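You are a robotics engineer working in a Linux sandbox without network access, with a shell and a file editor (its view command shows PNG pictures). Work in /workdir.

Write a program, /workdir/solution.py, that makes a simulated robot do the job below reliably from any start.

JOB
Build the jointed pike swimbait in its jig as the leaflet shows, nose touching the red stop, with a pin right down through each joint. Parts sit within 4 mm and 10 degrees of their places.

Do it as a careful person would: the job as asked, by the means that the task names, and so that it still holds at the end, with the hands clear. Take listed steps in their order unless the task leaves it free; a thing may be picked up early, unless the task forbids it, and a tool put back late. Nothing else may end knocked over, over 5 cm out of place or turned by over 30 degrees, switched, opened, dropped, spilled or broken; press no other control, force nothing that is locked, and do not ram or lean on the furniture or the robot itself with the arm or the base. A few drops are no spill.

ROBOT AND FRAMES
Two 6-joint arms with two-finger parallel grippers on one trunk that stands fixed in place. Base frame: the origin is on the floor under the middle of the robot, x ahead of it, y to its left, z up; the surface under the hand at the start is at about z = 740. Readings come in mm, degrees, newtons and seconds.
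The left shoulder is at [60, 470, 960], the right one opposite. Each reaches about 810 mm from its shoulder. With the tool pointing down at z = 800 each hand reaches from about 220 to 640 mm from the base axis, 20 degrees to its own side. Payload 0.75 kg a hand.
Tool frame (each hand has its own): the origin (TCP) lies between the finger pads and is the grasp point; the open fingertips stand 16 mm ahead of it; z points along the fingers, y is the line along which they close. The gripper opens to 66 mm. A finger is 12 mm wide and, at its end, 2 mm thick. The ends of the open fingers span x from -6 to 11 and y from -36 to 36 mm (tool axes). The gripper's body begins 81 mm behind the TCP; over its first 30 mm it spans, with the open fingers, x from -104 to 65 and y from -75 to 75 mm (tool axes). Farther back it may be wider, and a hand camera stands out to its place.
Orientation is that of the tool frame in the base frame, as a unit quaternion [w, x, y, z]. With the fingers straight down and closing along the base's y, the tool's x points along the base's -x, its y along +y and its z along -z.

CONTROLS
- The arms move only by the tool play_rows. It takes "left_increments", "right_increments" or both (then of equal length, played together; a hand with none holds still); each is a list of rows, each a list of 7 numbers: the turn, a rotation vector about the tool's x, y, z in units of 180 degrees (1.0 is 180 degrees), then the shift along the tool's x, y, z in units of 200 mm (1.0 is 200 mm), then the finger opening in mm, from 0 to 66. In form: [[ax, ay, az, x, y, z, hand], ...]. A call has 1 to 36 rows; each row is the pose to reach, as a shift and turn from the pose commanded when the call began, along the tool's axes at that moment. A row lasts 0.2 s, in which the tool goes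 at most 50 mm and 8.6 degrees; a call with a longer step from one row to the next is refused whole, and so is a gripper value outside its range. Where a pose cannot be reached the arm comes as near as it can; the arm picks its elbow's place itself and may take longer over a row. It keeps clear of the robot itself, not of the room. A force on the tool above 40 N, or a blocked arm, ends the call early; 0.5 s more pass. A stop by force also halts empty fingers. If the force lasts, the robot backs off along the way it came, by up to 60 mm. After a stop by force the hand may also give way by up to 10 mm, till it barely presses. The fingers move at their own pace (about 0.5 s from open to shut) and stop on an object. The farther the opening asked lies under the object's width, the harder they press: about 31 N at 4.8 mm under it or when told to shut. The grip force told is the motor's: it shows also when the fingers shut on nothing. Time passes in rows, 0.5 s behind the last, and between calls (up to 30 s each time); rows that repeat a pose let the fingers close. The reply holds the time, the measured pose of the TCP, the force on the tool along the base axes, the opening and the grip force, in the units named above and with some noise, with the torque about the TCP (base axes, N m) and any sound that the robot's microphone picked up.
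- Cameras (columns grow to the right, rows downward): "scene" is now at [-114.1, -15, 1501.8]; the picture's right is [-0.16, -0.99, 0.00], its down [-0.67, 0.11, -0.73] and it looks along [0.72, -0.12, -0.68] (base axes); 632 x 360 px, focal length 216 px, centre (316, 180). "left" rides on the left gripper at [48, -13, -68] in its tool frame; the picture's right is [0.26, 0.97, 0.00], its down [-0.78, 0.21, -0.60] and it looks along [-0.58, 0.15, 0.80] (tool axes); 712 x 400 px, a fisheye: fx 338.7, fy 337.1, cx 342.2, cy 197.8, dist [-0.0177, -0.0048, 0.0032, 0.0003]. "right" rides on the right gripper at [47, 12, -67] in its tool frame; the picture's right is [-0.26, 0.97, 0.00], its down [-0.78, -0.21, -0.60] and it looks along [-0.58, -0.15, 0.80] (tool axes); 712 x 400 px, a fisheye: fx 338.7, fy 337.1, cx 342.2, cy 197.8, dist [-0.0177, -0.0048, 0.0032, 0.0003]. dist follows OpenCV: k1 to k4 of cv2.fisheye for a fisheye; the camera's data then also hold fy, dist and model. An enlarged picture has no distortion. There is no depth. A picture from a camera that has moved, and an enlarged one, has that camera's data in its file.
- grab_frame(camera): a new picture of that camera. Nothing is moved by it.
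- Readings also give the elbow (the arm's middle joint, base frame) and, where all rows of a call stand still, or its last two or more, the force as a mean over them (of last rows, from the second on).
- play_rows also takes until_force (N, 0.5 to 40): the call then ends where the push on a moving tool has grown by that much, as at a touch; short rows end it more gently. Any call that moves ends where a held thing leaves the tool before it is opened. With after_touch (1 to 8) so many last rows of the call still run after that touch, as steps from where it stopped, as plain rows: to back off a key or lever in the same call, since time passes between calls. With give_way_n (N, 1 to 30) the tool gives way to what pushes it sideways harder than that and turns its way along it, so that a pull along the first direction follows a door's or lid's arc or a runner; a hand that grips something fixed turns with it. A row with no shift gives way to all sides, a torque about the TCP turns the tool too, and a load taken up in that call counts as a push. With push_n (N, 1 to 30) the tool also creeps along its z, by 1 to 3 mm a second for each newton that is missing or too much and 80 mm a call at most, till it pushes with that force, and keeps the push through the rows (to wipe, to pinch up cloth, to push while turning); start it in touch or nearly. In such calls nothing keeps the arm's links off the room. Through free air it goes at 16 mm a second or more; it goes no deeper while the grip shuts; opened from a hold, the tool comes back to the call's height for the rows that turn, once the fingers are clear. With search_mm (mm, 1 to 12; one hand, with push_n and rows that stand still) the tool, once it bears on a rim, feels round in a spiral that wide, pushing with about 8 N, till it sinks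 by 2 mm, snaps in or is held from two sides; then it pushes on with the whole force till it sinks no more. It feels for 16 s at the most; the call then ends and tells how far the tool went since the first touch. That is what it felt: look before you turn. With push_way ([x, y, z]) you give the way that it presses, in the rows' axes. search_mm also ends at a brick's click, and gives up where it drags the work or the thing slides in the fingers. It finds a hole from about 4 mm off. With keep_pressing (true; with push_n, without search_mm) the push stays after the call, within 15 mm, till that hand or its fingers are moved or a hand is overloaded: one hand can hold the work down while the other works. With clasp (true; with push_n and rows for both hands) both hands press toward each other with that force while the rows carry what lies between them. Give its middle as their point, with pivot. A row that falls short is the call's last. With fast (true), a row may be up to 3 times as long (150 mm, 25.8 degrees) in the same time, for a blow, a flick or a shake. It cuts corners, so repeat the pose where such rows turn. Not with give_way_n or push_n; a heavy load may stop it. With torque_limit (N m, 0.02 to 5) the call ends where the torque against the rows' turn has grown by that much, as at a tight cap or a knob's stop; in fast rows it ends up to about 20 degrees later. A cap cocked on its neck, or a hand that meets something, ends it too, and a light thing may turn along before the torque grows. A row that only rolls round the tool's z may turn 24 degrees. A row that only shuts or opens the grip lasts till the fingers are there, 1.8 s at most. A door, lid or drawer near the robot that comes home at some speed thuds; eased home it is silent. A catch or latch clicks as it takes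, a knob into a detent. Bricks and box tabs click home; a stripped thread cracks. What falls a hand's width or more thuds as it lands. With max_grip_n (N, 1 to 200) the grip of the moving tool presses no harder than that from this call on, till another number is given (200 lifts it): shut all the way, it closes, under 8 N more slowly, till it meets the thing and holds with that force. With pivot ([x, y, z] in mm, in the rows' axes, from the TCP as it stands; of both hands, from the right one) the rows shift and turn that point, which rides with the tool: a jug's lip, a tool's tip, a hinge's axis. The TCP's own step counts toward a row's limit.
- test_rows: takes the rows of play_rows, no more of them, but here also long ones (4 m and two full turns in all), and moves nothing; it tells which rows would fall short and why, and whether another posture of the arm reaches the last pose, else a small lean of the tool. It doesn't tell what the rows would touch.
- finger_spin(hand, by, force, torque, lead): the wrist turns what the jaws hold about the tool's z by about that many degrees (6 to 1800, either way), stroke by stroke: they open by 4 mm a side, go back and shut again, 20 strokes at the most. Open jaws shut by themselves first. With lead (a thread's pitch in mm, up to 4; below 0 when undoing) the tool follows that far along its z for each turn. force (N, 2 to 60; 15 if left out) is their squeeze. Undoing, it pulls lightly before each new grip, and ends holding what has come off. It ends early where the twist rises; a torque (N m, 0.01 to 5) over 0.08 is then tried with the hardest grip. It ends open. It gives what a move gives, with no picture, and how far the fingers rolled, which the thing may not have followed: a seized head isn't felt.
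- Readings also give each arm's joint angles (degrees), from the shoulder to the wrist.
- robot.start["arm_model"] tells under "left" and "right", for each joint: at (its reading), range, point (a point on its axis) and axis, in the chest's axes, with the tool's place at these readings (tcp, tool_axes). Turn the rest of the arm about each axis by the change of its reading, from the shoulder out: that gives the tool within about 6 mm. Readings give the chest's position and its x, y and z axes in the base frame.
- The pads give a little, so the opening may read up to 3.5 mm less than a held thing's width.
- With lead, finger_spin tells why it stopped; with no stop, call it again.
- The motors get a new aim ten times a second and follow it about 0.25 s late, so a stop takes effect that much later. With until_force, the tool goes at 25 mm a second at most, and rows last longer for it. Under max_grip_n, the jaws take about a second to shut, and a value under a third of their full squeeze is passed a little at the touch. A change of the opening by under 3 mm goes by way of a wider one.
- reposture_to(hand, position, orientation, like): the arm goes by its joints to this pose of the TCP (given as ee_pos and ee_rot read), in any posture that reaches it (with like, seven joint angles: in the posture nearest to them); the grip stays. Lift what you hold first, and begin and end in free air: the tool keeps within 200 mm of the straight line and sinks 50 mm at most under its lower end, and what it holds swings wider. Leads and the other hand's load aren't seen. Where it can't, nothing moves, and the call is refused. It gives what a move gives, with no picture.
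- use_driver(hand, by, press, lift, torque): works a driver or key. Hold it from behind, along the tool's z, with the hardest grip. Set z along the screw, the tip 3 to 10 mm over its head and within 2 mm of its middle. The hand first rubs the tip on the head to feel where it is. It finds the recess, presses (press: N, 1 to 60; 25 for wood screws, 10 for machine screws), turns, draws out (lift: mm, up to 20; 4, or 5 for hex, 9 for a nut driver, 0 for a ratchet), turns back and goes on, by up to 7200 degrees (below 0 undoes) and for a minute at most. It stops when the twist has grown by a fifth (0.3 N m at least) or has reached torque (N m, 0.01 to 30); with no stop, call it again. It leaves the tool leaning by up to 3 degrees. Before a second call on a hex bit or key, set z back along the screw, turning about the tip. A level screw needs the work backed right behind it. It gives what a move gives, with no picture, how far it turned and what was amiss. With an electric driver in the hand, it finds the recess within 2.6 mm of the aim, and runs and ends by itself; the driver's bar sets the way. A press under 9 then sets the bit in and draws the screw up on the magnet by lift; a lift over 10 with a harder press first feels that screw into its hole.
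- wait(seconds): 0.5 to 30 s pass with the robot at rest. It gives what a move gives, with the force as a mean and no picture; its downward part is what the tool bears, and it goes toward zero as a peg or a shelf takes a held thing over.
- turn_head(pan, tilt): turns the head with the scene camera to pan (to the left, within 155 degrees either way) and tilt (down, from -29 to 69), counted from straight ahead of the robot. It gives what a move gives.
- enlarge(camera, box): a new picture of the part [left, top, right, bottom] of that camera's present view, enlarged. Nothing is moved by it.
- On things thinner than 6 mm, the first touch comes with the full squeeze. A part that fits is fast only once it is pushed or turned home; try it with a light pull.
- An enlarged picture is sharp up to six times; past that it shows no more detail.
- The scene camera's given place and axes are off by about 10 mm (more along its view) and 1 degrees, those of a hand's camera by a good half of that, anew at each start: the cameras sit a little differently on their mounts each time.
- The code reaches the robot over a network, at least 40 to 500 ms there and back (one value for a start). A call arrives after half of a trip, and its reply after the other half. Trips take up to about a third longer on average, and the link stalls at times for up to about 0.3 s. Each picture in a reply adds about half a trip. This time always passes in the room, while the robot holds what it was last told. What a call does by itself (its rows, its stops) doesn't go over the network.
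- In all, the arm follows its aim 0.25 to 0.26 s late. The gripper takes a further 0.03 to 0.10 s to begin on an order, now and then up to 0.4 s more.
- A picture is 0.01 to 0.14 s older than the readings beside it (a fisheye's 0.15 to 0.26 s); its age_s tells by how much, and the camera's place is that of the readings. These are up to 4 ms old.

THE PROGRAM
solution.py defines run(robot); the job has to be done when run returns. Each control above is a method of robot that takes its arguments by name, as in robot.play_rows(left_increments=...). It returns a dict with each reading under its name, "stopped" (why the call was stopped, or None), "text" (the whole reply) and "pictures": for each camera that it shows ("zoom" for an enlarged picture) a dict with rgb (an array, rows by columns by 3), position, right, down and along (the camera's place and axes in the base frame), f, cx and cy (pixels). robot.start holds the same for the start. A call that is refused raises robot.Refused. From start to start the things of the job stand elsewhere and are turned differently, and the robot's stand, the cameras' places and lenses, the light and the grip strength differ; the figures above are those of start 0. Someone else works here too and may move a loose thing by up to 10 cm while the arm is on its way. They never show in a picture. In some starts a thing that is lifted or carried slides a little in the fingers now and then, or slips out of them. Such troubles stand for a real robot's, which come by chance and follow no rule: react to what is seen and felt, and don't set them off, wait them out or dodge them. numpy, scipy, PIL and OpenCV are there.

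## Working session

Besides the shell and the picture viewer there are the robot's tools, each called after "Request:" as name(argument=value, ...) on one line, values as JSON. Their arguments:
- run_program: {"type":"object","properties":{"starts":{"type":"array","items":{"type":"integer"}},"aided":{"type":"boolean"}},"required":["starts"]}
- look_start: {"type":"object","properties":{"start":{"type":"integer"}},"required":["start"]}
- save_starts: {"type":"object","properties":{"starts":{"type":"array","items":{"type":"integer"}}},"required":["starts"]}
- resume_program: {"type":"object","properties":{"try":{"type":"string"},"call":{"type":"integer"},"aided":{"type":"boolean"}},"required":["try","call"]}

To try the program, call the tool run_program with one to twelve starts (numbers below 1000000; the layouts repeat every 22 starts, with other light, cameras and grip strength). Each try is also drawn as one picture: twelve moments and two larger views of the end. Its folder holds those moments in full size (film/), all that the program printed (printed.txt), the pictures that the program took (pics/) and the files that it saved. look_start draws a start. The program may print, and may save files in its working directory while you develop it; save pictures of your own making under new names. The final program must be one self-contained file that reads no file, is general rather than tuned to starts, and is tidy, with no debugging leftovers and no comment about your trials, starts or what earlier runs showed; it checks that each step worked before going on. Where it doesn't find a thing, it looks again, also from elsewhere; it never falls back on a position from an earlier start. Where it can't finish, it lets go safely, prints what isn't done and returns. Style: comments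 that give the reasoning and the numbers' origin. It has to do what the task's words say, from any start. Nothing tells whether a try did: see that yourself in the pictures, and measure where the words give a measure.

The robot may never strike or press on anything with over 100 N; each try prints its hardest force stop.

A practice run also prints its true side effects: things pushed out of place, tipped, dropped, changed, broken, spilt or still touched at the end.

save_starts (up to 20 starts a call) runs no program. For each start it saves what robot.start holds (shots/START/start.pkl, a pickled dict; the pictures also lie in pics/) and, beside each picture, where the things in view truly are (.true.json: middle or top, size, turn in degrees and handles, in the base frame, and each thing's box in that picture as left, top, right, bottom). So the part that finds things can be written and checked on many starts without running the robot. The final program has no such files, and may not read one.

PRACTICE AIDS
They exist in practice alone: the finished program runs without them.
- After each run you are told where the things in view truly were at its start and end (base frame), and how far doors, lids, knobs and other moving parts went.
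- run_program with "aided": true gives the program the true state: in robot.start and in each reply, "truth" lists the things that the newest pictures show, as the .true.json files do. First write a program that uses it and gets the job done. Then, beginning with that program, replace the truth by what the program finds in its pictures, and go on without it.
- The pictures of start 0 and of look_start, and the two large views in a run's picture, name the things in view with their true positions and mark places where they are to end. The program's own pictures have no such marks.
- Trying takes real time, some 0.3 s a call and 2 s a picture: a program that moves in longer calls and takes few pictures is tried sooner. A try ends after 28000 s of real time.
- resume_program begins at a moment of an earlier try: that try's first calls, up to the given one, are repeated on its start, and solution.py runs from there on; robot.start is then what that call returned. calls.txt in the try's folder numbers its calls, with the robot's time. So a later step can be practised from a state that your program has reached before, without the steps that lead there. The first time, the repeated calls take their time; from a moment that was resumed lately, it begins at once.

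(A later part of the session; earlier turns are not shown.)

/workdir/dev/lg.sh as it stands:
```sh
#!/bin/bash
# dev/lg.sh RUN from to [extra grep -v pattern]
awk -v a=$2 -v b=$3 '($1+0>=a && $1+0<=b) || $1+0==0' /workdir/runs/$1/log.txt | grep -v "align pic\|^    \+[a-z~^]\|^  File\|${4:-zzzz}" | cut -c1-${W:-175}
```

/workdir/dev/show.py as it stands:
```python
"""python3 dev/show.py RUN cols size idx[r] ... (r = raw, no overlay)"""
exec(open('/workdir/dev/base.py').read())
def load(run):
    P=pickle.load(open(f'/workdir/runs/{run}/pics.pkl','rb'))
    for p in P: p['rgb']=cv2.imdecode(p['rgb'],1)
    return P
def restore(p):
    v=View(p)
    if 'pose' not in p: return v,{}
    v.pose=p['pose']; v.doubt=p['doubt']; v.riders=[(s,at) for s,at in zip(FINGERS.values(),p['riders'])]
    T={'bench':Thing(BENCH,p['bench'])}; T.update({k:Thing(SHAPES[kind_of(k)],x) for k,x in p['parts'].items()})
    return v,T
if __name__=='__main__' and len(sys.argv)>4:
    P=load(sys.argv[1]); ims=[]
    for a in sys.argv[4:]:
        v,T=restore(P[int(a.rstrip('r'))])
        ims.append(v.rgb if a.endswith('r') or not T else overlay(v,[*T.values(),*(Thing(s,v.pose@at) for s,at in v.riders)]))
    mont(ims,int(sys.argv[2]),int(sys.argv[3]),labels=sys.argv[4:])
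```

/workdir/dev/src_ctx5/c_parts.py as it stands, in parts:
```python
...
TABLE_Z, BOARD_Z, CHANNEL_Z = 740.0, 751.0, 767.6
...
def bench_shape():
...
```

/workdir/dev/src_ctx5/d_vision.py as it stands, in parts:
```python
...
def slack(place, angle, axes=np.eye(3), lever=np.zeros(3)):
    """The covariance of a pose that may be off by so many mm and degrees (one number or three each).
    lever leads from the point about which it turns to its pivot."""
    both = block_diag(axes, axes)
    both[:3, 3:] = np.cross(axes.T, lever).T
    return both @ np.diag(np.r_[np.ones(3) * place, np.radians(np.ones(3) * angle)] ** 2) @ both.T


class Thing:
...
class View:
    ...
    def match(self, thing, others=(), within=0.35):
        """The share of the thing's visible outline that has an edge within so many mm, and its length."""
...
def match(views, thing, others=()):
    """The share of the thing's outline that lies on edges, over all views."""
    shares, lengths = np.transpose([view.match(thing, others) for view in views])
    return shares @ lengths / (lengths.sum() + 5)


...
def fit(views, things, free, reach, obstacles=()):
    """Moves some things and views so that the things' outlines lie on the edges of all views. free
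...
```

```bash
cd /workdir; for s in 0 1 2 3 5 6 7 9; do echo "--- $s"; grep "PULL\|TROUBLE\|fingers\|grip \|take \|sink\|NOT\|track" runs/026_start$s/log.txt | grep -v "track.* 0\.[6-9]" | cut -c13-165; done; grep -h "left_ee_pos" runs/026_start*/log.txt | head -2 | cut -c1-900
```

```text
--- 0
take tail fin left at [-0.5  0.   7. ] tilt 40 camera up
sink l True 3 miss [-0.6 -0.4 -0.6] F[-2.9  1.3  3. ] w22.0 g0
fingers l F[-4.8  2.8  4.1] w5.5 g31
PULL 1 tail fin step moved up 3.2 out 0.3 side -0.5 bench [ 0.6 -0.1  3.2] rot 0.5 F[ 0.9 -0.3 -2.6] w5.9 g31
PULL 1 tail fin step moved up 5.5 out -0.1 side 0.3 bench [-0.3  0.1  5.5] rot 0.4 F[ 5.5 -2.6 -3.1] w5.9 g32
PULL 1 tail fin step moved up 9.2 out 0.6 side -0.3 bench [0.6 0.3 9.2] rot 0.4 F[ 2.2 -1.7 -3.3] w5.9 g30
PULL 1 tail fin step moved up 18.8 out 3.5 side 0.1 bench [ 1.9  3.  18.8] rot 0.6 F[ 3.2 -1.3 -2.2] w5.9 g31
grip tail fin pics [13] 0.87 moved (tool axes) [ 0.3 -0.4  0.4 -3.8 -1.5 -1.8]
take dorsal fin right at [ 4.  0. 10.] tilt 46 camera down
sink r True 2 miss [ 0.1  0.2 -0.3] F[-7.6 -4.2  2.1] w18.9 g0
fingers r F[-7.2 -3.9  3.2] w3.1 g31
PULL 1 dorsal fin step moved up 0.8 out -0.2 side 0.2 bench [ 0.  -0.3  0.8] rot 0.6 F[-2.  -0.8 -4.8] w3.1 g30
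PULL 1 dorsal fin step moved up 1.3 out -0.4 side 0.0 bench [ 0.2 -0.3  1.3] rot 0.3 F[10.   6.7 -6.5] w3.1 g31
PULL 1 dorsal fin step moved up 8.1 out -2.1 side 1.3 bench [ 0.3 -2.4  8.1] rot 0.4 F[ 4.8  2.2 -3.2] w3.1 g31
PULL 1 dorsal fin step moved up 14.4 out 0.3 side 0.6 bench [-0.7 -0.2 14.4] rot 0.6 F[ 8.7  4.3 -3.3] w3.1 g31
grip dorsal fin pics [16] 0.78 moved (tool axes) [-0.8  0.3 -0.2 -0.3 -9.1 -1.4]
--- 1
take tail fin left at [-0.5  0.   7. ] tilt 35 camera up
sink l True 3 miss [0.6 1.6 0.9] F[-2.   0.2  0.8] w22.1 g0
fingers l F[-2.4  2.5  3.7] w5.4 g33
PULL 1 tail fin step moved up 1.7 out -0.1 side 0.3 bench [-0.3  0.1  1.7] rot 0.2 F[-2.4  0.6 -3. ] w5.4 g33
PULL 1 tail fin step moved up 3.3 out -0.2 side -0.0 bench [-0.1 -0.2  3.3] rot 0.6 F[ 0.   1.  -2.6] w5.5 g33
PULL 1 tail fin step moved up 6.3 out -0.1 side -0.1 bench [ 0.  -0.1  6.3] rot 0.4 F[-1.5  2.2 -3.8] w5.5 g33
PULL 1 tail fin step moved up 16.7 out 5.3 side -3.6 bench [ 5.9  2.6 16.7] rot 1.0 F[ 4.7 -2.  -2.7] w5.5 g33
grip tail fin pics [13] 0.87 moved (tool axes) [ 0.8 -0.4  0.5 -3.6 -8.  -3.3]
take dorsal fin right at [ 4.  0. 10.] tilt 47 camera down
sink r True 4 miss [-0.  -1.5 -3.2] F[2.2 0.9 1.4] w19.2 g0
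sink r False 2 miss [0.5 2.4 8.6] F[ 7.4  3.8 -2.6] w19.2 g0
sink r False 3 miss [-2.2 -0.4  6.9] F[-2.7 -1.8  1.3] w19.2 g0
fingers r F[-2.  -1.9  3.4] w3.2 g33
PULL 1 dorsal fin step moved up -0.0 out -1.1 side 0.6 bench [ 0.2 -1.2 -0. ] rot 0.2 F[11.5  7.3 -4.4] w2.8 g33
PULL 1 dorsal fin step moved up 0.4 out -1.6 side 0.9 bench [ 0.3 -1.8  0.4] rot 0.7 F[ 1.1  1.6 -6.2] w2.8 g33
PULL 1 dorsal fin step moved up 0.8 out -1.8 side 0.5 bench [ 0.8 -1.7  0.8] rot 0.3 F[10.4  5.2 -5.4] w2.8 g33
PULL 1 dorsal fin step moved up 5.3 out -1.2 side 1.2 bench [-0.2 -1.6  5.3] rot 0.6 F[-0.1 -3.  -4. ] w2.6 g33
PULL 1 dorsal fin step moved up 17.3 out 2.3 side 2.7 bench [-3.5  0.  17.3] rot 0.8 F[ 5.8  3.  -2.9] w2.6 g32
grip dorsal fin pics [16] 0.74 moved (tool axes) [-0.9  0.2  0.5 -0.  -4.7  0.7]
--- 2
take tail fin left at [-0.5  0.   7. ] tilt 35 camera up
sink l True 2 miss [ 0.3 -0.8 -0.3] F[ 1.  -0.1  0.9] w22.7 g0
fingers l F[-3.6  2.9  2.5] w5.5 g33
PULL 1 tail fin step moved up 5.2 out 1.4 side -0.6 bench [1.3 0.8 5.2] rot 0.4 F[ 3.  -0.9 -3.3] w5.5 g33
PULL 1 tail fin step moved up 6.2 out -0.0 side -0.1 bench [ 0.  -0.1  6.2] rot 0.7 F[ 4.4 -2.3 -3.4] w5.5 g32
PULL 1 tail fin step moved up 13.9 out 2.5 side -0.8 bench [ 2.1  1.6 13.9] rot 0.2 F[ 4.5 -2.1 -2.8] w5.5 g33
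grip tail fin pics [12] 0.86 moved (tool axes) [-1.1 -0.3 -0.5 -1.2  5.8 -1.5]
take dorsal fin right at [ 4.  0. 10.] tilt 42 camera up
sink r True 2 miss [ 0.1 -1.7 -1.9] F[0.  0.5 1.4] w19.1 g0
sink r False 2 miss [-0.8  2.1  7.8] F[ 8.1  4.4 -2.3] w19.1 g0
sink r True 1 miss [ 0.7 -1.2  1. ] F[ 9.   4.6 -3.2] w19.1 g0
fingers r F[6.  3.7 0. ] w3.3 g33
PULL 1 dorsal fin step moved up 0.5 out -0.5 side 0.1 bench [ 0.2 -0.4  0.5] rot 0.5 F[ 9.8  6.9 -4.4] w3.3 g33
PULL 1 dorsal fin step moved up 1.2 out -0.8 side 0.1 bench [ 0.4 -0.7  1.2] rot 0.5 F[ 9.1  4.7 -7. ] w3.3 g33
PULL 1 dorsal fin step moved up 12.2 out -0.5 side 3.3 bench [-2.3 -2.4 12.2] rot 0.8 F[ 4.7  3.3 -2.1] w3.3 g33
grip dorsal fin pics [15] 0.77 moved (tool axes) [ 0.3 -0.1 -0.2 -0.7  1.3 -0.9]
--- 3
take tail fin left at [-0.5  0.   7. ] tilt 35 camera up
sink l True 1 miss [-1.6 -2.3  0.7] F[-3.5  2.3  2.3] w22.0 g0
sink l True 4 miss [-0.6  1.9 -0.2] F[ 3.2 -1.2  2.5] w22.0 g0
fingers l F[ 2.2 -1.5  5.5] w5.5 g33
PULL 1 tail fin step moved up 4.0 out 0.2 side -0.1 bench [0.2 0.2 4. ] rot 0.6 F[ 7.  -3.7 -3.1] w5.5 g32
PULL 1 tail fin step moved up 7.5 out 0.4 side -0.2 bench [0.4 0.2 7.5] rot 0.3 F[ 6.  -3.5 -3.5] w5.5 g33
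PULL 1 tail fin step moved up 13.8 out 0.9 side 1.1 bench [-0.5  1.4 13.8] rot 0.1 F[-0.2  0.9 -1.6] w5.5 g33
grip tail fin pics [12] 0.88 moved (tool axes) [ 0.2  0.  -0.   0.3 -3.4 -1.5]
take dorsal fin right at [ 4.  0. 10.] tilt 43 camera up
sink r True 1 miss [-0.5 -2.6 -0.6] F[-3.8 -1.6  1.6] w19.3 g0
sink r True 2 miss [-0.2 -3.1 -2.7] F[-3.8 -2.4  2.6] w19.2 g0
sink r True 2 miss [ 1.4 -0.2 -1.7] F[-3.6 -0.9  2. ] w19.0 g0
fingers r F[ 0.1 -0.2  4.2] w3.3 g33
PULL 1 dorsal fin step moved up 0.4 out -0.1 side 0.2 bench [-0.1 -0.2  0.4] rot 0.4 F[ 8.1  5.8 -5.2] w3.3 g33
PULL 1 dorsal fin step moved up 1.1 out -0.3 side 0.3 bench [-0.  -0.4  1.1] rot 0.5 F[13.3  8.7 -7.1] w3.3 g34
PULL 1 dorsal fin step moved up 12.5 out 0.6 side 1.4 bench [-1.4 -0.4 12.5] rot 0.8 F[ 2.5  0.2 -2.5] w3.3 g33
grip dorsal fin pics [15] 0.77 moved (tool axes) [ 0.1 -0.4 -0.8 -1.   0.8  0.9]
--- 5
take tail fin left at [-0.5  0.   7. ] tilt 35 camera up
sink l False 3 miss [-1.5  0.8  4.8] F[-1.1  0.4  0.9] w22.6 g0
sink l False 2 miss [0.9 1.  5.4] F[-1.3  1.8  1.4] w22.6 g0
sink l False 3 miss [-1.4  1.9  5.1] F[ 4.7 -3.4 -0.5] w22.6 g0
fingers l F[ 0.8 -0.4 -0.5] w0.0 g26
fingers l F[-2.6  1.  -0.7] w23.0 g0
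TROUBLE the fingers shut to 0.0 mm instead of on the tail fin
--- 6
take tail fin left at [-0.5  0.   7. ] tilt 35 camera up
sink l True 2 miss [-0.3 -0.2 -0.6] F[-6.   3.2  2.3] w22.7 g0
fingers l F[-7.1  2.3  1.1] w5.6 g22
PULL 0 tail fin give moved up 13.2 out -0.1 side 0.1 bench [-0.1 -0.1 13.2] rot 0.3 F[ 1.1 -0.6 -3. ] w5.9 g21
PULL 0 tail fin again moved up 14.0 out 0.0 side 0.1 bench [-0.1  0.1 14. ] rot 0.3 F[ 1.6 -1.5 -3.2] w5.9 g21
grip tail fin pics [13] 0.84 moved (tool axes) [-0.4 -0.3  0.3 -3.2 -2.7 -0.4]
take dorsal fin right at [ 4.  0. 10.] tilt 42 camera up
sink r True 3 miss [-0.5  0.9  0.7] F[2.8 1.5 1.5] w19.9 g0
fingers r F[4.9 2.  3.5] w3.3 g20
PULL 0 dorsal fin give moved up 14.4 out -1.3 side 3.6 bench [-2.  -3.2 14.4] rot 2.4 F[ 6.9  4.3 -1.9] w3.0 g22
PULL 0 dorsal fin again moved up 14.4 out -1.3 side 3.7 bench [-2.1 -3.3 14.4] rot 2.4 F[ 8.6  4.7 -3.2] w3.0 g22
grip dorsal fin pics [16] 0.81 moved (tool axes) [ 0.9 -0.2  0.  -0.3  1.6  0.3]
TROUBLE the right arm was stopped (out of reach)
--- 7
take tail fin left at [-0.5  0.   7. ] tilt 40 camera up
sink l True 3 miss [-0.6  1.2  0. ] F[-6.9  3.   2. ] w21.9 g0
fingers l F[-2.3  2.3  4. ] w5.4 g33
PULL 1 tail fin step moved up 1.5 out -0.1 side 0.2 bench [-0.2  0.1  1.5] rot 0.2 F[ 2.7 -0.7 -3. ] w5.4 g33
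PULL 1 tail fin step moved up 6.2 out -0.0 side 0.5 bench [-0.4  0.2  6.2] rot 0.3 F[ 0.9 -0.9 -3. ] w5.4 g33
PULL 1 tail fin step moved up 10.7 out 0.4 side -0.5 bench [ 0.6  0.1 10.7] rot 0.4 F[-0.2 -0.5 -2.3] w5.4 g33
PULL 1 tail fin step moved up 14.2 out 1.6 side 0.2 bench [ 0.8  1.5 14.2] rot 0.1 F[ 5.9 -2.3 -3.8] w5.4 g33
grip tail fin pics [13] 0.84 moved (tool axes) [ 0.8 -0.4  0.8 -3.3  0.4 -0.8]
take dorsal fin right at [ 4.  0. 10.] tilt 46 camera down
sink r False 3 miss [-3.  -0.1  2.3] F[-1.4 -1.2  1.9] w19.2 g0
sink r False 2 miss [-0.4  3.   8.8] F[ 8.4  4.1 -2.2] w19.2 g0
sink r True 2 miss [ 0.4 -0.8 -0.1] F[-1.4 -0.4  1.6] w19.2 g0
fingers r F[-2.7 -0.2  3.3] w2.9 g33
PULL 1 dorsal fin step moved up 0.6 out -0.1 side 0.1 bench [-0.  -0.2  0.6] rot 0.6 F[15.7  8.9 -8. ] w2.9 g33
PULL 1 dorsal fin step moved up 1.3 out -0.8 side -0.3 bench [ 0.7 -0.4  1.3] rot 0.3 F[14.1  9.2 -7.7] w2.9 g33
PULL 1 dorsal fin step moved up 11.3 out 0.3 side 4.6 bench [-3.8 -2.6 11.3] rot 0.5 F[ 0.1 -0.6 -3.1] w2.9 g33
PULL 1 dorsal fin step moved up 16.7 out 0.4 side 1.3 bench [-1.3 -0.5 16.7] rot 0.6 F[ 9.2  5.3 -2.9] w2.9 g33
grip dorsal fin pics [16] 0.75 moved (tool axes) [-1.2  0.2 -0.3 -0.3 -5.8 -0.7]
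--- 9
take tail fin left at [-0.5  0.   7. ] tilt 35 camera up
sink l True 2 miss [-0.5 -1.2 -0.2] F[-5.4  2.1  3. ] w22.3 g0
fingers l F[-1.   0.8  4. ] w5.4 g29
PULL 1 tail fin step moved up 2.3 out -0.4 side 0.1 bench [-0.2 -0.3  2.3] rot 0.4 F[-2.4 -0.7 -2.5] w5.8 g28
PULL 1 tail fin step moved up 4.9 out 0.1 side -0.1 bench [ 0.2 -0.   4.9] rot 0.5 F[ 1.1 -1.3 -4. ] w5.8 g29
PULL 1 tail fin step moved up 8.7 out 0.3 side -0.6 bench [ 0.7 -0.1  8.7] rot 0.2 F[ 7.6 -4.2 -3.5] w5.8 g29
PULL 1 tail fin step moved up 11.5 out 0.5 side -0.7 bench [ 0.9  0.  11.5] rot 0.4 F[-2.5 -0.3 -4.2] w5.8 g29
PULL 1 tail fin step moved up 22.8 out 4.3 side 1.9 bench [ 0.9  4.6 22.8] rot 0.8 F[ 0.1  0.3 -2.5] w5.8 g29
grip tail fin pics [13] 0.85 moved (tool axes) [ 0.5 -0.2  0.9 -2.  -2.1 -0.5]
take dorsal fin right at [ 4.  0. 10.] tilt 43 camera up
sink r False 1 miss [-1.9  2.4 10. ] F[ 8.   3.8 -2. ] w19.0 g0
sink r False 2 miss [-1.3  3.6  9.8] F[ 4.2  2.7 -0.9] w19.0 g0
sink r False 3 miss [-0.3  1.   5.1] F[2.4 2.  1.1] w19.0 g0
fingers r F[1.  0.2 3.5] w3.1 g29
PULL 1 dorsal fin step moved up 0.6 out -0.7 side 0.5 bench [ 0.1 -0.8  0.6] rot 0.6 F[ 8.9  6.3 -5.4] w3.1 g29
PULL 1 dorsal fin step moved up 1.0 out -1.1 side 0.5 bench [ 0.3 -1.2  1. ] rot 0.4 F[ 9.6  7.5 -5.9] w3.1 g28
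PULL 1 dorsal fin step moved up 2.0 out -1.7 side 0.3 bench [ 0.8 -1.5  2. ] rot 0.4 F[14.4  9.5 -8. ] w3.1 g29
PULL 1 dorsal fin step moved up 14.9 out 0.2 side 3.2 bench [-2.6 -1.8 14.9] rot 0.8 F[-0.7 -0.6 -2.5] w3.1 g29
grip dorsal fin pics [16] 0.74 moved (tool axes) [ 0.5 -0.3 -0.2  1.2  2.9  2. ]
  33   67.7 time: 67.7 | left_ee_pos: [588.8, 100.9, 793.2] | left_ee_rot: [0.136, 0.745, -0.615, 0.218] | left_wrist_force: [1.1, -0.6, -3.0] | left_torque: [-0.04, -0.08, -0.03] | left_width: 5.9 | left_grasp_force: 20.9 | left_joint angles: [28.9, 58.0, 0.0, 51.8, 25.9, 50.3, 116.6] | left_elbow: [308.9, 331.3, 1068.2] | right_ee_pos: [326.6, -545.9, 1001.1] | right_ee_rot: [-0.008, -0.028, 0.999, 0.019] | right_wrist_force: [1.4, -1.1, -0.4] | right_torque: [0.01, -0.02, 0.05] | right_width: 65.6 | right_grasp_force: 0.2 | right_joint angles: [-17.1, -13.1, 0.0, 115.7, 1.7, 79.1, -20.7] | right_elbow: [50.1, -465.7, 1265.6] | left joints allow a turn about the tool's z of: [290.0, -50.0] | chest position: [-0.1, 0.0, 959.9] | chest axes: [[1.0, 0.0, 0.0], [0.0, 1.0, 0.0], [0.0, 0.0, 1.0]] | head pan, tilt: [5.0, 50.1]
  47   89.5 time: 89.5 | left_ee_pos: [326.6, 536.9, 996.6] | left_ee_rot: [-0.007, 0.033, 0.999, 0.039] | left_wrist_force: [1.4, -0.2, 0.8] | left_torque: [-0.03, -0.01, 0.1] | left_width: 5.9 | left_grasp_force: 20.8 | left_joint angles: [-10.8, -14.6, 0.0, 118.1, -4.6, 76.4, -13.4] | left_elbow: [41.1, 467.2, 1264.5] | right_ee_pos: [591.6, -32.5, 805.6] | right_ee_rot: [-0.162, 0.615, 0.706, 0.312] | right_wrist_force: [6.9, 4.3, -1.9] | right_torque: [-0.01, 0.0, 0.04] | right_width: 3.0 | right_grasp_force: 21.6 | right_joint angles: [31.7, 65.7, 0.0, 38.3, 36.8, 50.4, 96.3] | right_elbow: [316.8, -311.9, 1025.7] | right joints allow a turn about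 the tool's z of: [70.0, -270.0] | chest position: [-0.1, 0.0, 959.9] | chest axes: [[1.0, 0.0, 0.0], [0.0, 1.0, 0.0], [0.0, 0.0, 1.0]] | head pan, tilt: [5.0, 50.1]
```

```bash
cd /workdir && for s in 0 1 8; do echo "--- $s"; grep "HOME\|TRUTH\|CHECKPOINT" runs/025_start$s/log.txt | awk '/CHECKPOINT pin 3/{exit} {print}' | sed 's/real.*//; s/  */ /g' | cut -c1-230; done
```

```text
--- 0
 22 48.6 === CHECKPOINT head 
 22 48.6 TRUTH chest seg [-48 -18 4] y85 t0;
 54 94.3 HOME head misfit 1.4 [ 1.3 -1. 0.4] r[-0.7 0.5 -0.9]
 68 112.4 HOME head misfit 1.6 [ 0.7 -2.8 0.5] r[0.1 0.5 2.3]
 82 129.7 HOME head misfit 1.1 [ 0.6 -1.6 0.5] r[ 0.3 0.5 -0.2]
 82 129.7 === CHECKPOINT chest 
 82 129.7 TRUTH head [38 -2 21] y0 t0; chest seg [-46 -18 4] y85 t0;
 114 183.2 HOME chest misfit 2.3 [-0.1 -1.8 0.4] r[ 0.3 0.4 -0. ] [62.1 0.1 0.1] r[-0.8 -0. -0.6]
 128 201.2 HOME chest misfit 1.4 [-0.2 -1.9 0.4] r[-0.1 0.5 -0.1] [61.9 -0.9 0.2] r[-0.9 0.1 -0.4]
 128 201.2 === CHECKPOINT pin 1 
 128 201.2 TRUTH head [38 -2 21] y0 t0; chest seg [94 -1 22] y0 t0;
 166 260.3 === CHECKPOINT belly 
 166 260.3 TRUTH head [40 -3 21] y1 t0; chest seg [96 -2 22] y1 t0; hinge pin [70 -3 25] y74 t0;
 200 318.1 HOME belly misfit 1.0 [ 0.2 -0.7 0.2] r[-0.4 0.5 0.2] [63.5 0.1 0.1] r[-0.3 -0.3 0.9] [114.3 1.6 -0. ] r[-0.5 -0. 1.1]
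 200 318.1 === CHECKPOINT pin 2 
 200 318.1 TRUTH head [38 -2 21] y2 t0; chest seg [94 0 22] y2 t0; belly seg [142 2 22] y1 t0; hinge pin [68 -1 25] y75 t0;
 264 422.7 === CHECKPOINT tail 
 264 422.7 TRUTH head [40 -2 21] y2 t0; chest seg [96 -1 22] y1 t0; belly seg [144 1 22] y2 t0; hinge pin [70 -2 25] y81 t0; hinge pin [254 29 86] y-153 t64; hinge pin [122 0 25] y79 t0;
 304 482.0 HOME tail misfit 0.9 [ 0.2 -1.8 -0.5] r[ 0.1 -0.1 0.4] [62.7 -0.8 0.6] r[ 0.4 -0.6 0.1] [113. -1.1 1. ] r[-0.8 -0.5 0.8] [157.4 -1.5 0. ] r[-2.1 -0.3 0.4]
--- 1
 22 46.8 === CHECKPOINT head 
 22 46.8 TRUTH
 48 80.6 HOME head misfit 2.2 [ 1.8 2.3 -0. ] r[ 0. 0.2 -3.1]
 63 102.0 HOME head misfit 1.0 [ 0.9 -0.4 0.6] r[0.6 0.5 0.3]
 63 102.0 === CHECKPOINT chest 
 63 102.0 TRUTH head [38 -1 21] y0 t0;
 96 143.5 HOME chest misfit 3.0 [ 0.8 -1.1 0.6] r[-0.5 0.4 -0.1] [63.4 2.1 -0.1] r[ 0.5 -0.1 -0.2]
 111 165.4 HOME chest misfit 1.9 [ 0.1 -0.6 0.7] r[ 0. 0.6 -1. ] [62.5 0. 0.2] r[ 0.1 0. -0.2]
 125 181.6 HOME chest misfit 0.4 [-0.2 -0.7 0.7] r[-0.2 0.7 -0.9] [62.1 -1.5 0.2] r[-0.4 0. -1. ]
 125 181.6 === CHECKPOINT pin 1 
 125 181.6 TRUTH head [38 -1 21] y-1 t0; chest seg [94 -2 22] y0 t0;
 174 255.4 === CHECKPOINT belly 
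 174 255.4 TRUTH head [42 -2 21] y1 t0; chest seg [98 -2 22] y0 t0; hinge pin [72 -2 25] y79 t0;
 215 310.4 HOME belly misfit 0.5 [-1.4 -2.1 -0. ] r[-1.7 0.5 -0.7] [65.1 -1.6 0.7] r[ 0.4 -0.4 -0. ] [115.5 -0.8 0.1] r[ 1.5 -0.1 0.1]
 215 310.4 === CHECKPOINT pin 2 
 215 310.4 TRUTH head [40 -4 21] y0 t0; chest seg [96 -2 22] y0 t0; belly seg [144 -1 22] y0 t0; hinge pin [70 -3 25] y78 t0;
 250 355.9 === CHECKPOINT tail 
 250 355.9 TRUTH head [40 -4 21] y0 t0; chest seg [98 -2 22] y0 t0; belly seg [146 -1 22] y0 t0; hinge pin [72 -3 25] y79 t0; hinge pin [122 -1 25] y78 t0;
 284 406.2 HOME tail misfit 0.7 [ 0.7 -4. 0. ] r[0.1 0.1 1. ] [63.3 -1. 1.2] r[ 0.3 -0.3 -0.5] [113.7 -1.1 0.6] r[ 0.5 -0.4 -0.4] [158.7 -2.7 0. ] r[-0.7 -0.3 1.2]
--- 8
 20 41.5 === CHECKPOINT head 
 20 41.5 TRUTH chest seg [-240 -7 -3] y19 t17;
 62 87.2 HOME head misfit 1.6 [1.4 1. 0.4] r[-0.4 0.4 -0.2]
 87 111.5 HOME head misfit 1.6 [ 1. -2.5 0.3] r[-1. 0.5 -0.3]
 101 125.8 HOME head misfit 2.1 [ 1.7 -2.2 0.3] r[-0.5 0.4 1.3]
 126 150.9 HOME head misfit 2.1 [1.9 0.9 0.3] r[-0.6 0.4 -0.8]
 148 173.1 HOME head misfit 1.8 [ 0.7 -3.5 0.3] r[-1.2 0.5 1.1]
 148 173.1 === CHECKPOINT chest 
 148 173.1 TRUTH head [38 -3 21] y1 t0; chest seg [-240 -7 -3] y19 t17;
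 176 206.1 HOME chest misfit 1.2 [-0.2 -3. 0.4] r[-0.1 0.4 1.1] [61.9 -0.4 0.1] r[ 0.2 -0. -0.1]
 176 206.1 === CHECKPOINT pin 1 
 176 206.1 TRUTH head [38 -3 21] y1 t0; chest seg [94 -1 22] y0 t0;
 213 258.2 === CHECKPOINT belly 
 213 258.2 TRUTH head [40 -3 21] y1 t0; chest seg [96 -2 22] y2 t0; hinge pin [70 -3 25] y81 t0;
 248 305.1 HOME belly misfit 2.6 [-0. -2.9 0.5] r[-1.3 0.7 0.7] [64.5 -0.7 0.5] r[-0.3 0.1 0.7] [115. 1. 0.] r[-5.1 -0.1 -1.5]
 271 329.2 HOME belly misfit 3.7 [-0.6 -2.3 0.5] r[-1. 0.7 0.6] [64.4 -1.6 0.5] r[-0.8 0.1 0.7] [112. 2.2 0.1] r[ 1. -0.1 0.8]
 286 345.1 HOME belly misfit 4.3 [-0.8 -2.1 0.5] r[-0.8 0.7 0.4] [64.7 -1.8 0.5] r[-1.3 0.1 0.5] [113. 3.2 -0. ] r[ 0.9 -0.1 -0.7]
 300 359.3 HOME belly misfit 2.9 [-1.1 -1.9 0.5] r[-0.7 0.7 0.4] [64.7 -2.2 0.5] r[-2. 0.1 0.4] [112.7 1.3 0.1] r[ 1.4 -0. -0.1]
 314 374.5 HOME belly misfit 2.7 [-3.4 -1.3 0.5] r[-0.9 0.7 0.3] [64.6 -2.5 0.6] r[-2.8 0.2 0.2] [114. 1.8 -0. ] r[ 1.4 -0.1 -0.6]
 314 374.5 === CHECKPOINT pin 2 
 314 374.5 TRUTH head [38 -1 21] y0 t0; chest seg [94 -1 22] y0 t0; belly seg [142 0 22] y-1 t0; hinge pin [68 -2 25] y81 t0;
 361 441.2 === CHECKPOINT tail 
 361 441.2 TRUTH head [38 -1 21] y0 t0; chest seg [94 -2 22] y-1 t0; belly seg [142 1 22] y-1 t0; hinge pin [68 -1 25] y79 t0; hinge pin [244 19 84] y-157 t51; hinge pin [116 -1 48] y90 t6;
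 426 551.4 HOME tail misfit 0.8 [-0.2 -2.7 0.3] r[-0.4 0.4 0.4] [61.8 -2.6 0.1] r[-1.3 -0.6 -0.9] [113. 3. 0.4] r[-1.3 -0.6 -0.8] [157.3 2.6 -0. ] r[-1.9 0.1 -0. ]
```

```bash
cd /workdir && W=165 dev/lg.sh 025_start8 40 101 "zzz" | sed 's/  */ /g' | head -75
```

```text
 40 65.5 fingers l F[ 0.9 -0.9 4. ] w25.4 g32
 41 67.0 glide l miss [ 0.1 0.9 -0.1] F[ 0.2 -0.9 -3.5] w25.4 g31 held [ 10.3 -76.3 -8.6] r[ 1.2 1.8 -36.5]
 42 68.2 glide l miss [-0.8 -1.2 -0.7] F[ 0.6 -0.5 -2.7] w25.4 g32 held [ 9.2 -78.8 28.6] r[ 0.7 1.7 -36.1]
 43 70.4 travel l [47.5 0. 83.8] r[-177.1 -0. -31.9] miss [ 1.1 -0.4 1.3] q [ -38. 44. 64. -17. 61. -117.] F[-6.8 4.7 0.4] w25.4 g32
 44 70.4 grip head pics [13] 0.75 moved (tool axes) [ 1. 0.3 -2.9 1. 0.7 0.4]
 45 72.4 glide l miss [-1. -1.4 -1.1] F[-1.6 1.3 0.7] w25.4 g32 held [ 6. -1.4 15. ] r[0. 0.1 0. ]
 45 72.4 settle l True 1 miss [-1. -1.4 -1.1] F[-1.6 1.3 0.7] w25.4 g32
 46 72.4 grip head pics [14] 0.78 moved (tool axes) [ 0.3 -0.2 -0.5 0.2 0.4 0.1]
 46 72.4 settle l True 0 miss [-0.1 -1.5 1.9] F[-1.6 1.3 0.7] w25.4 g32
 47 73.6 glide l miss [1.7 0.7 1.9] F[-5.6 4.3 1. ] w25.4 g32 held [8.8 0.7 4.8] r[ 0. -0.2 0. ]
 53 78.2 settle l True 7 miss [ 0.9 -0.4 -0.7] F[ 4.1 -3.6 5. ] w25.4 g32
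 54 79.2 glide l miss [ 0.9 -0.2 3.5] F[ 2.2 -2.4 9.4] w25.4 g32 held [ 8. -0.3 1.7] r[-0.1 -0.3 0.1]
 55 80.2 fingers l F[ 2.4 -2.7 5.7] w26.3 g6
 56 81.5 glide l miss [-0.2 0.8 2.7] F[ 5. -6.1 0. ] w26.3 g6 held [1.5 0.9 1.4] r[ 0.2 0.2 -0.1]
 57 82.7 glide l miss [1.7 0.4 2.4] F[ 6. -6.2 -0.1] w26.3 g6 held [0.4 0.5 0.5] r[ 0.3 -0.5 0. ]
 58 83.7 glide l miss [1.7 0.5 2.4] F[-4.6 2. 5.9] w26.3 g5 held [0.3 0.6 0.7] r[-0.1 -0.2 -0.2]
 60 85.6 fingers l F[ 1.9 -0.8 -0.7] w42.2 g0
 61 87.2 glide l miss [-0.7 -1.4 -0.5] F[ 0.6 -0.3 -2.2] w42.2 g0 
 62 87.2 track head pics [15] 0.63 [1.5 1. 0.3] r[-0.4 0.3 -0.2] moved [ 0.9 -1.6 0.1 0.3 0.4 -0.2]
 62 87.2 HOME head misfit 1.6 [1.4 1. 0.4] r[-0.4 0.4 -0.2]
 62 87.2 take head left at [47. 0. 22.] tilt 20 camera up
 63 88.9 travel l [42.6 1. 86.5] r[177. -0.3 30.5] miss [1. 1.1 2.5] q [ -37. 43. 65. -16. 61. -117.] F[ 4.1 -2.9 -0.5] w66.1 g0
 64 88.9 track head pics [16] 0.64 [1.2 1. 0.5] r[0. 0.9 0. ] moved [ 0. 0.1 -0.2 0.4 -0.4 0.2]
 65 90.6 glide l miss [-0.1 -0.6 0.8] F[0.7 0.3 0.7] w42.0 g0 
 65 90.6 settle l True 1 miss [-0.1 -0.6 0.8] F[0.7 0.3 0.7] w42.0 g0
 66 90.6 track head pics [17] 0.60 [0.9 0.9 0.4] r[-0.4 1.3 -0.3] moved [-0.2 0.1 -0.3 0.4 0.5 -0.3]
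 67 92.0 glide l miss [ 1. -1.1 -1.3] F[ 0.1 -0.1 1. ] w42.0 g0 
 69 93.5 settle l True 3 miss [ 0.5 -0.6 -0.9] F[-4.8 2.7 0.3] w42.0 g0
 72 96.5 sink l False 3 miss [1.2 4. 2.9] F[ 0.7 -1.1 1.8] w42.0 g0
 74 98.0 settle l True 2 miss [-0.1 -0.8 -0.6] F[ 5.7 -3.8 -1.5] w42.0 g0
 76 99.9 sink l False 2 miss [0.7 0.3 6.1] F[ 4.1 -3.9 -0.7] w42.0 g0
 76 99.9 settle l True 0 miss [ 0.7 0.3 -0.9] F[ 4.1 -3.9 -0.7] w42.0 g0
 80 103.9 sink l False 4 miss [1. 0.7 1.3] F[ 1.1 -1.6 1.6] w42.0 g0
 81 106.0 fingers l F[-0.8 0. 4.4] w26.3 g5
 82 107.0 glide l miss [ 2.3 -0.6 0.6] F[ 6.2 -5.5 -1.3] w26.3 g5 held [ 0.7 -0.5 -0.8] r[ 0.2 0.1 -0. ]
 83 108.0 glide l miss [ 2.1 -1.9 1.6] F[ 6.8 -8. -2.6] w26.3 g5 held [ 0.8 -1.5 -0.2] r[ 0.1 -0.4 -0.4]
 85 109.9 fingers l F[-1.9 2.8 -0.1] w42.4 g0
 86 111.5 glide l miss [ 0.8 1.2 -1. ] F[-0.2 -0.9 -2.5] w42.4 g0 
 87 111.5 track head pics [18] 0.58 [ 1. -2.5 0.2] r[-0.9 0.4 -0.2] moved [-2.3 -1.2 -0. 0.4 0.9 -0.2]
 87 111.5 HOME head misfit 1.6 [ 1. -2.5 0.3] r[-1. 0.5 -0.3]
 87 111.5 take head left at [47. 0. 22.] tilt 20 camera up
 88 113.2 travel l [42.1 -2.1 86.4] r[176.4 -0.1 30.3] miss [0.8 0.5 2.8] q [ -37. 43. 65. -16. 62. -117.] F[-5.9 5. 0.5] w66.0 g0
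 89 113.2 track head pics [19] 0.57 [ 0.7 -2.6 0.2] r[-1.1 1.1 -0.3] moved [-0.1 0.1 -0.5 0.6 0. -0.1]
 90 114.8 glide l miss [-0.9 0.5 -0.3] F[ 0.7 -0.6 1.2] w42.0 g0 
 90 114.8 settle l True 1 miss [-0.9 0.5 -0.3] F[ 0.7 -0.6 1.2] w42.0 g0
 91 114.8 track head pics [20] 0.60 [ 0.4 -2.4 0.4] r[-1. 1.5 -0.5] moved [ 0. 0.1 -0.1 0.4 -0.1 -0.2]
 92 116.3 glide l miss [ 0.4 -1.1 -0.5] F[-0.7 1. 1.4] w42.0 g0 
 92 116.3 settle l True 1 miss [ 0.4 -1.1 -0.5] F[-0.7 1. 1.4] w42.0 g0
 94 118.2 sink l True 2 miss [ 0.1 -1.3 -1.1] F[-2.4 1. 2.1] w41.8 g0
 95 120.4 fingers l F[-0.3 0.4 1.8] w26.6 g4
 96 121.4 glide l miss [ 2.2 -2.2 0.8] F[ 5.6 -4.8 -2.6] w26.6 g4 held [ 0.6 -2.1 -0.7] r[-0.1 0.1 -0.3]
 97 122.3 glide l miss [ 2.4 -1.7 1.4] F[ 3.2 -3.7 -2.8] w26.3 g4 held [ 1. -1.7 -0.3] r[-0.2 -0.3 -0.1]
 99 124.3 fingers l F[ 0.6 0.3 -1. ] w42.4 g0
 100 125.8 glide l miss [-0.5 -1. -0.7] F[ 0.5 0.3 -2.7] w42.4 g0 
 101 125.8 track head pics [21] 0.62 [ 1.8 -2.1 0.2] r[-0.5 0.3 1.3] moved [-1.1 -1.9 0. 0.3 0.5 1.3]
 101 125.8 HOME head misfit 2.1 [ 1.7 -2.2 0.3] r[-0.5 0.4 1.3]
 101 125.8 take head left at [47. 0. 22.] tilt 20 camera up
```

```bash
cd /workdir && grep -n "REPLY\|TROUBLE" runs/02[1-5]_start*/log.txt | cut -c1-330; n=$(grep "REPLY" runs/025_start4/log.txt | head -1 | awk '{print $1}'); W=200 dev/lg.sh 025_start4 $((n-6)) $((n+14)) | sed 's/  */ /g'
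```

```text
runs/023_start0/log.txt:114: 427  718.5 REPLY play_rows stopped in row 1 (right hand): the held thing left the tool; the commanded pose is now the measured one ["right joints allow a turn about the tool's z of: [60.0, -280.0]", 'stopped in row 1 (right hand): the held thing left the tool; the commanded pose is now the measured o
runs/025_start1/log.txt:430: 417  589.9 REPLY play_rows stopped in row 4 (right hand): the force on the tool passed its limit at 40 N (the readings are from after the stop); the commanded pose is now the measured one ["right joints allow a turn about the tool's z of: [250.0, -90.0]", 'stops so far: 1, the hardest at 40 N', 'stop
runs/025_start1/log.txt:431: 417  589.9 TROUBLE the right arm was stopped (stopped in row 4 (right hand): the force on the tool passed its limit at 40 N (the readings are from after the stop); the commanded pose is now the measured one)
runs/025_start4/log.txt:27:  34   64.9 REPLY play_rows stopped in row 1 (left hand): the held thing left the tool; the commanded pose is now the measured one ["left joints allow a turn about the tool's z of: [240.0, -100.0]", 'stopped in row 1 (left hand): the held thing left the tool; the commanded pose is now the measured one'
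runs/025_start4/log.txt:28:  34   64.9 TROUBLE the left arm was stopped (stopped in row 1 (left hand): the held thing left the tool; the commanded pose is now the measured one)
runs/025_start4/log.txt:29:  34   64.9 TROUBLE the head has slipped out of the left hand
runs/025_start4/log.txt:115: 112  163.1 TROUBLE the pin 1 is nowhere to be seen
runs/025_start4/log.txt:119: 115  163.1 TROUBLE the pin 1 is nowhere to be seen
runs/025_start4/log.txt:123: 118  163.1 TROUBLE the pin 1 is nowhere to be seen
runs/025_start8/log.txt:498: 477  623.2 REPLY play_rows stopped in row 4 (right hand): the arm was blocked; the commanded pose is now the measured one ["right joints allow a turn about the tool's z of: [70.0, -270.0]", 'stops so far: 1', 'stopped in row 4 (right hand): the arm was blocked; the commanded pose is now the measured 
runs/025_start8/log.txt:499: 477  623.2 TROUBLE the right arm was stopped (stopped in row 4 (right hand): the arm was blocked; the commanded pose is now the measured one)
runs/025_start8/log.txt:503: 479  628.3 REPLY play_rows stopped in row 5 (right hand): the force on the tool passed its limit at 40 N (the readings are from after the stop); the commanded pose is now the measured one ["right joints allow a turn about the tool's z of: [90.0, -260.0]", 'stops so far: 2, the hardest at 40 N', 'stop
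runs/025_start8/log.txt:504: 479  628.3 TROUBLE the right arm was stopped (stopped in row 5 (right hand): the force on the tool passed its limit at 40 N (the readings are from after the stop); the commanded pose is now the measured one)
runs/025_start8/log.txt:543: 508  675.2 TROUBLE the dorsal fin is nowhere to be seen
runs/025_start8/log.txt:547: 509  675.2 TROUBLE the dorsal fin is nowhere to be seen
 28 58.5 glide l miss [0.9 1. 2.1] F[ 1.1 -0.5 1.9] w41.9 g0 
 29 59.3 settle l True 2 miss [ 0.1 0.3 -0.5] F[ 0.5 -0.3 1.5] w41.9 g0
 31 61.2 sink l True 2 miss [-0.5 -0.2 0.5] F[ 0.8 -0.7 1.5] w41.9 g0
 32 62.5 fingers l F[-1.9 1.7 2.5] w25.6 g26
 33 64.1 glide l miss [-0. 1.3 1.5] F[ 0.7 -1.2 -3.6] w0.0 g20 held [144.1 -56.3 0.8] r[ 8.8 2.6 -77.2]
 34 64.9 REPLY play_rows stopped in row 1 (left hand): the held thing left the tool; the commanded pose is now the measured one ["left joints allow a turn about the tool's z of: [240.0, -100.0]", '
 34 64.9 TROUBLE the left arm was stopped (stopped in row 1 (left hand): the held thing left the tool; the commanded pose is now the measured one)
 34 64.9 TROUBLE the head has slipped out of the left hand
 36 66.8 fingers l F[ 2.7 -2.9 -0.6] w15.8 g0
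 37 68.6 glide l miss [-0.9 -0.4 -0. ] F[ 1.4 0.2 -2.7] w15.8 g0 
 37 68.6 === CHECKPOINT head real 79 cpu 10
 37 68.6 TRUTH tail segm [-202 15 3] y60 t0;
 42 72.4 survey head [149.6 -78.3 -27.6] r[ 1.6 -0.3 -74.8]; chest [ 51.7 64.7 -16.7] r[ -0.7 -1.4 155.5]; belly [ 14.9 -133.1 -27.8] r[ 2.1 0.6 50.6]; tail [-217.9 -8.3 -17.4] r[ 1.6 0.
 42 72.4 take head left at [47. 0. 22.] tilt 2 camera down
 43 84.2 travel l [ 160.6 -121.8 59.9] r[-141.8 108.5 -0.4] miss [ 1.6 -2.2 0.3] q [-53. 38. 78. -1. 64. -71.] F[-3.5 4.2 0.4] w65.6 g0
 44 84.2 track head pics [17] 0.68 [150. -77.9 -29.9] r[ 0.6 0.6 -74.3] moved [ 0.6 -1.1 -2.4 1.2 0.2 0.5]
 45 85.9 glide l miss [-0.3 1. 0.7] F[-3.6 3.5 1. ] w42.8 g0 
 45 85.9 settle l True 1 miss [-0.3 1. 0.7] F[-3.6 3.5 1. ] w42.8 g0
 46 85.9 track head pics [18] 0.77 [150.1 -77.2 -30. ] r[ 0.5 0.7 -74.5] moved [ 0.7 -0. -0.1 0.1 0.1 -0.2]
 47 87.3 glide l miss [-1.1 -0.1 0.6] F[ 1. -1. 2.3] w42.8 g0 
 47 87.3 settle l True 1 miss [-1.1 -0.1 0.6] F[ 1. -1. 2.3] w42.8 g0
```

```bash
cd /workdir && grep -h "track \(chest\|belly\|tail\) " runs/025_start*/log.txt | sed 's/\[ */[/g; s/  */ /g' | awk '{print $4,$7,$8,$9,$10}' | awk '$5+0<-5' | tr '\n' ';'; cat > /tmp/f.py <<'EOF'
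exec(open('/workdir/dev/show.py').read().split("if __name__")[0])
src=open('/workdir/src/c_parts.py').read()
P=[p for r in ('025_start0','025_start1') for p in load(r) if p.get('tag') in('align','track','grip') and p['cam']!='scene'][::3]
for foot in (-16,-16.6,-17.3,-18,-18.6):
    BOARD_Z=CHANNEL_Z+foot; B=bench_shape(); sc=[]
    for p in P:
        v,T=restore(p); T['bench']=b=Thing(B,p['bench']); fit([v],[b],{v:(v.pose,slack(2,.5))},2,list(T.values())); sc.append(v.match(b,list(T.values())))
    sc=np.array(sc); print(foot,len(P),(sc[:,0]@sc[:,1]/sc[:,1].sum()).round(3))
EOF
python3 /tmp/f.py
```

```text
chest 0.64 [-50.5 -48.8 -17.2];chest 0.68 [-50.2 -48.7 -17.2];belly 0.60 [174.4 -67.6 -28.8];belly 0.65 [173.3 -67.5 -28.7];tail 0.71 [-164.3 93.1 -15.5];tail 0.79 [-164.5 93. -15.4];tail [86] 0.62 [149.6 -22.6;tail [87] 0.74 [150.8 -22.6;chest 0.65 [-158.8 94. -17.4];chest 0.65 [-158.6 94.1 -17.5];belly 0.63 [413.5 -19.1 -18.1];belly 0.66 [414.5 -19.1 -18.;tail 0.66 [-189.3 45.7 -16.6];tail 0.71 [-189.1 46. -16.6];tail [74] 0.53 [171.3 -28.2;tail [75] 0.48 [172.3 -30.1;chest 0.69 [51.4 65.4 -17.4];chest 0.71 [51.7 65.6 -17.2];chest 0.76 [-260.2 -17.9 -34.;chest 0.68 [-260. -18.1 -34.1];belly 0.66 [162.1 -117.3 -36.3];belly 0.68 [162.1 -117. -36.3];tail 0.68 [29. 157. -17.4];tail 0.70 [28.2 156.8 -17.5];tail 0.60 [190.2 -113.5 -28.9];tail 0.62 [189.4 -112.5 -29.4];-16 43 0.596
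-16.6 43 0.61
-17.3 43 0.618
-18 43 0.61
-18.6 43 0.594
```

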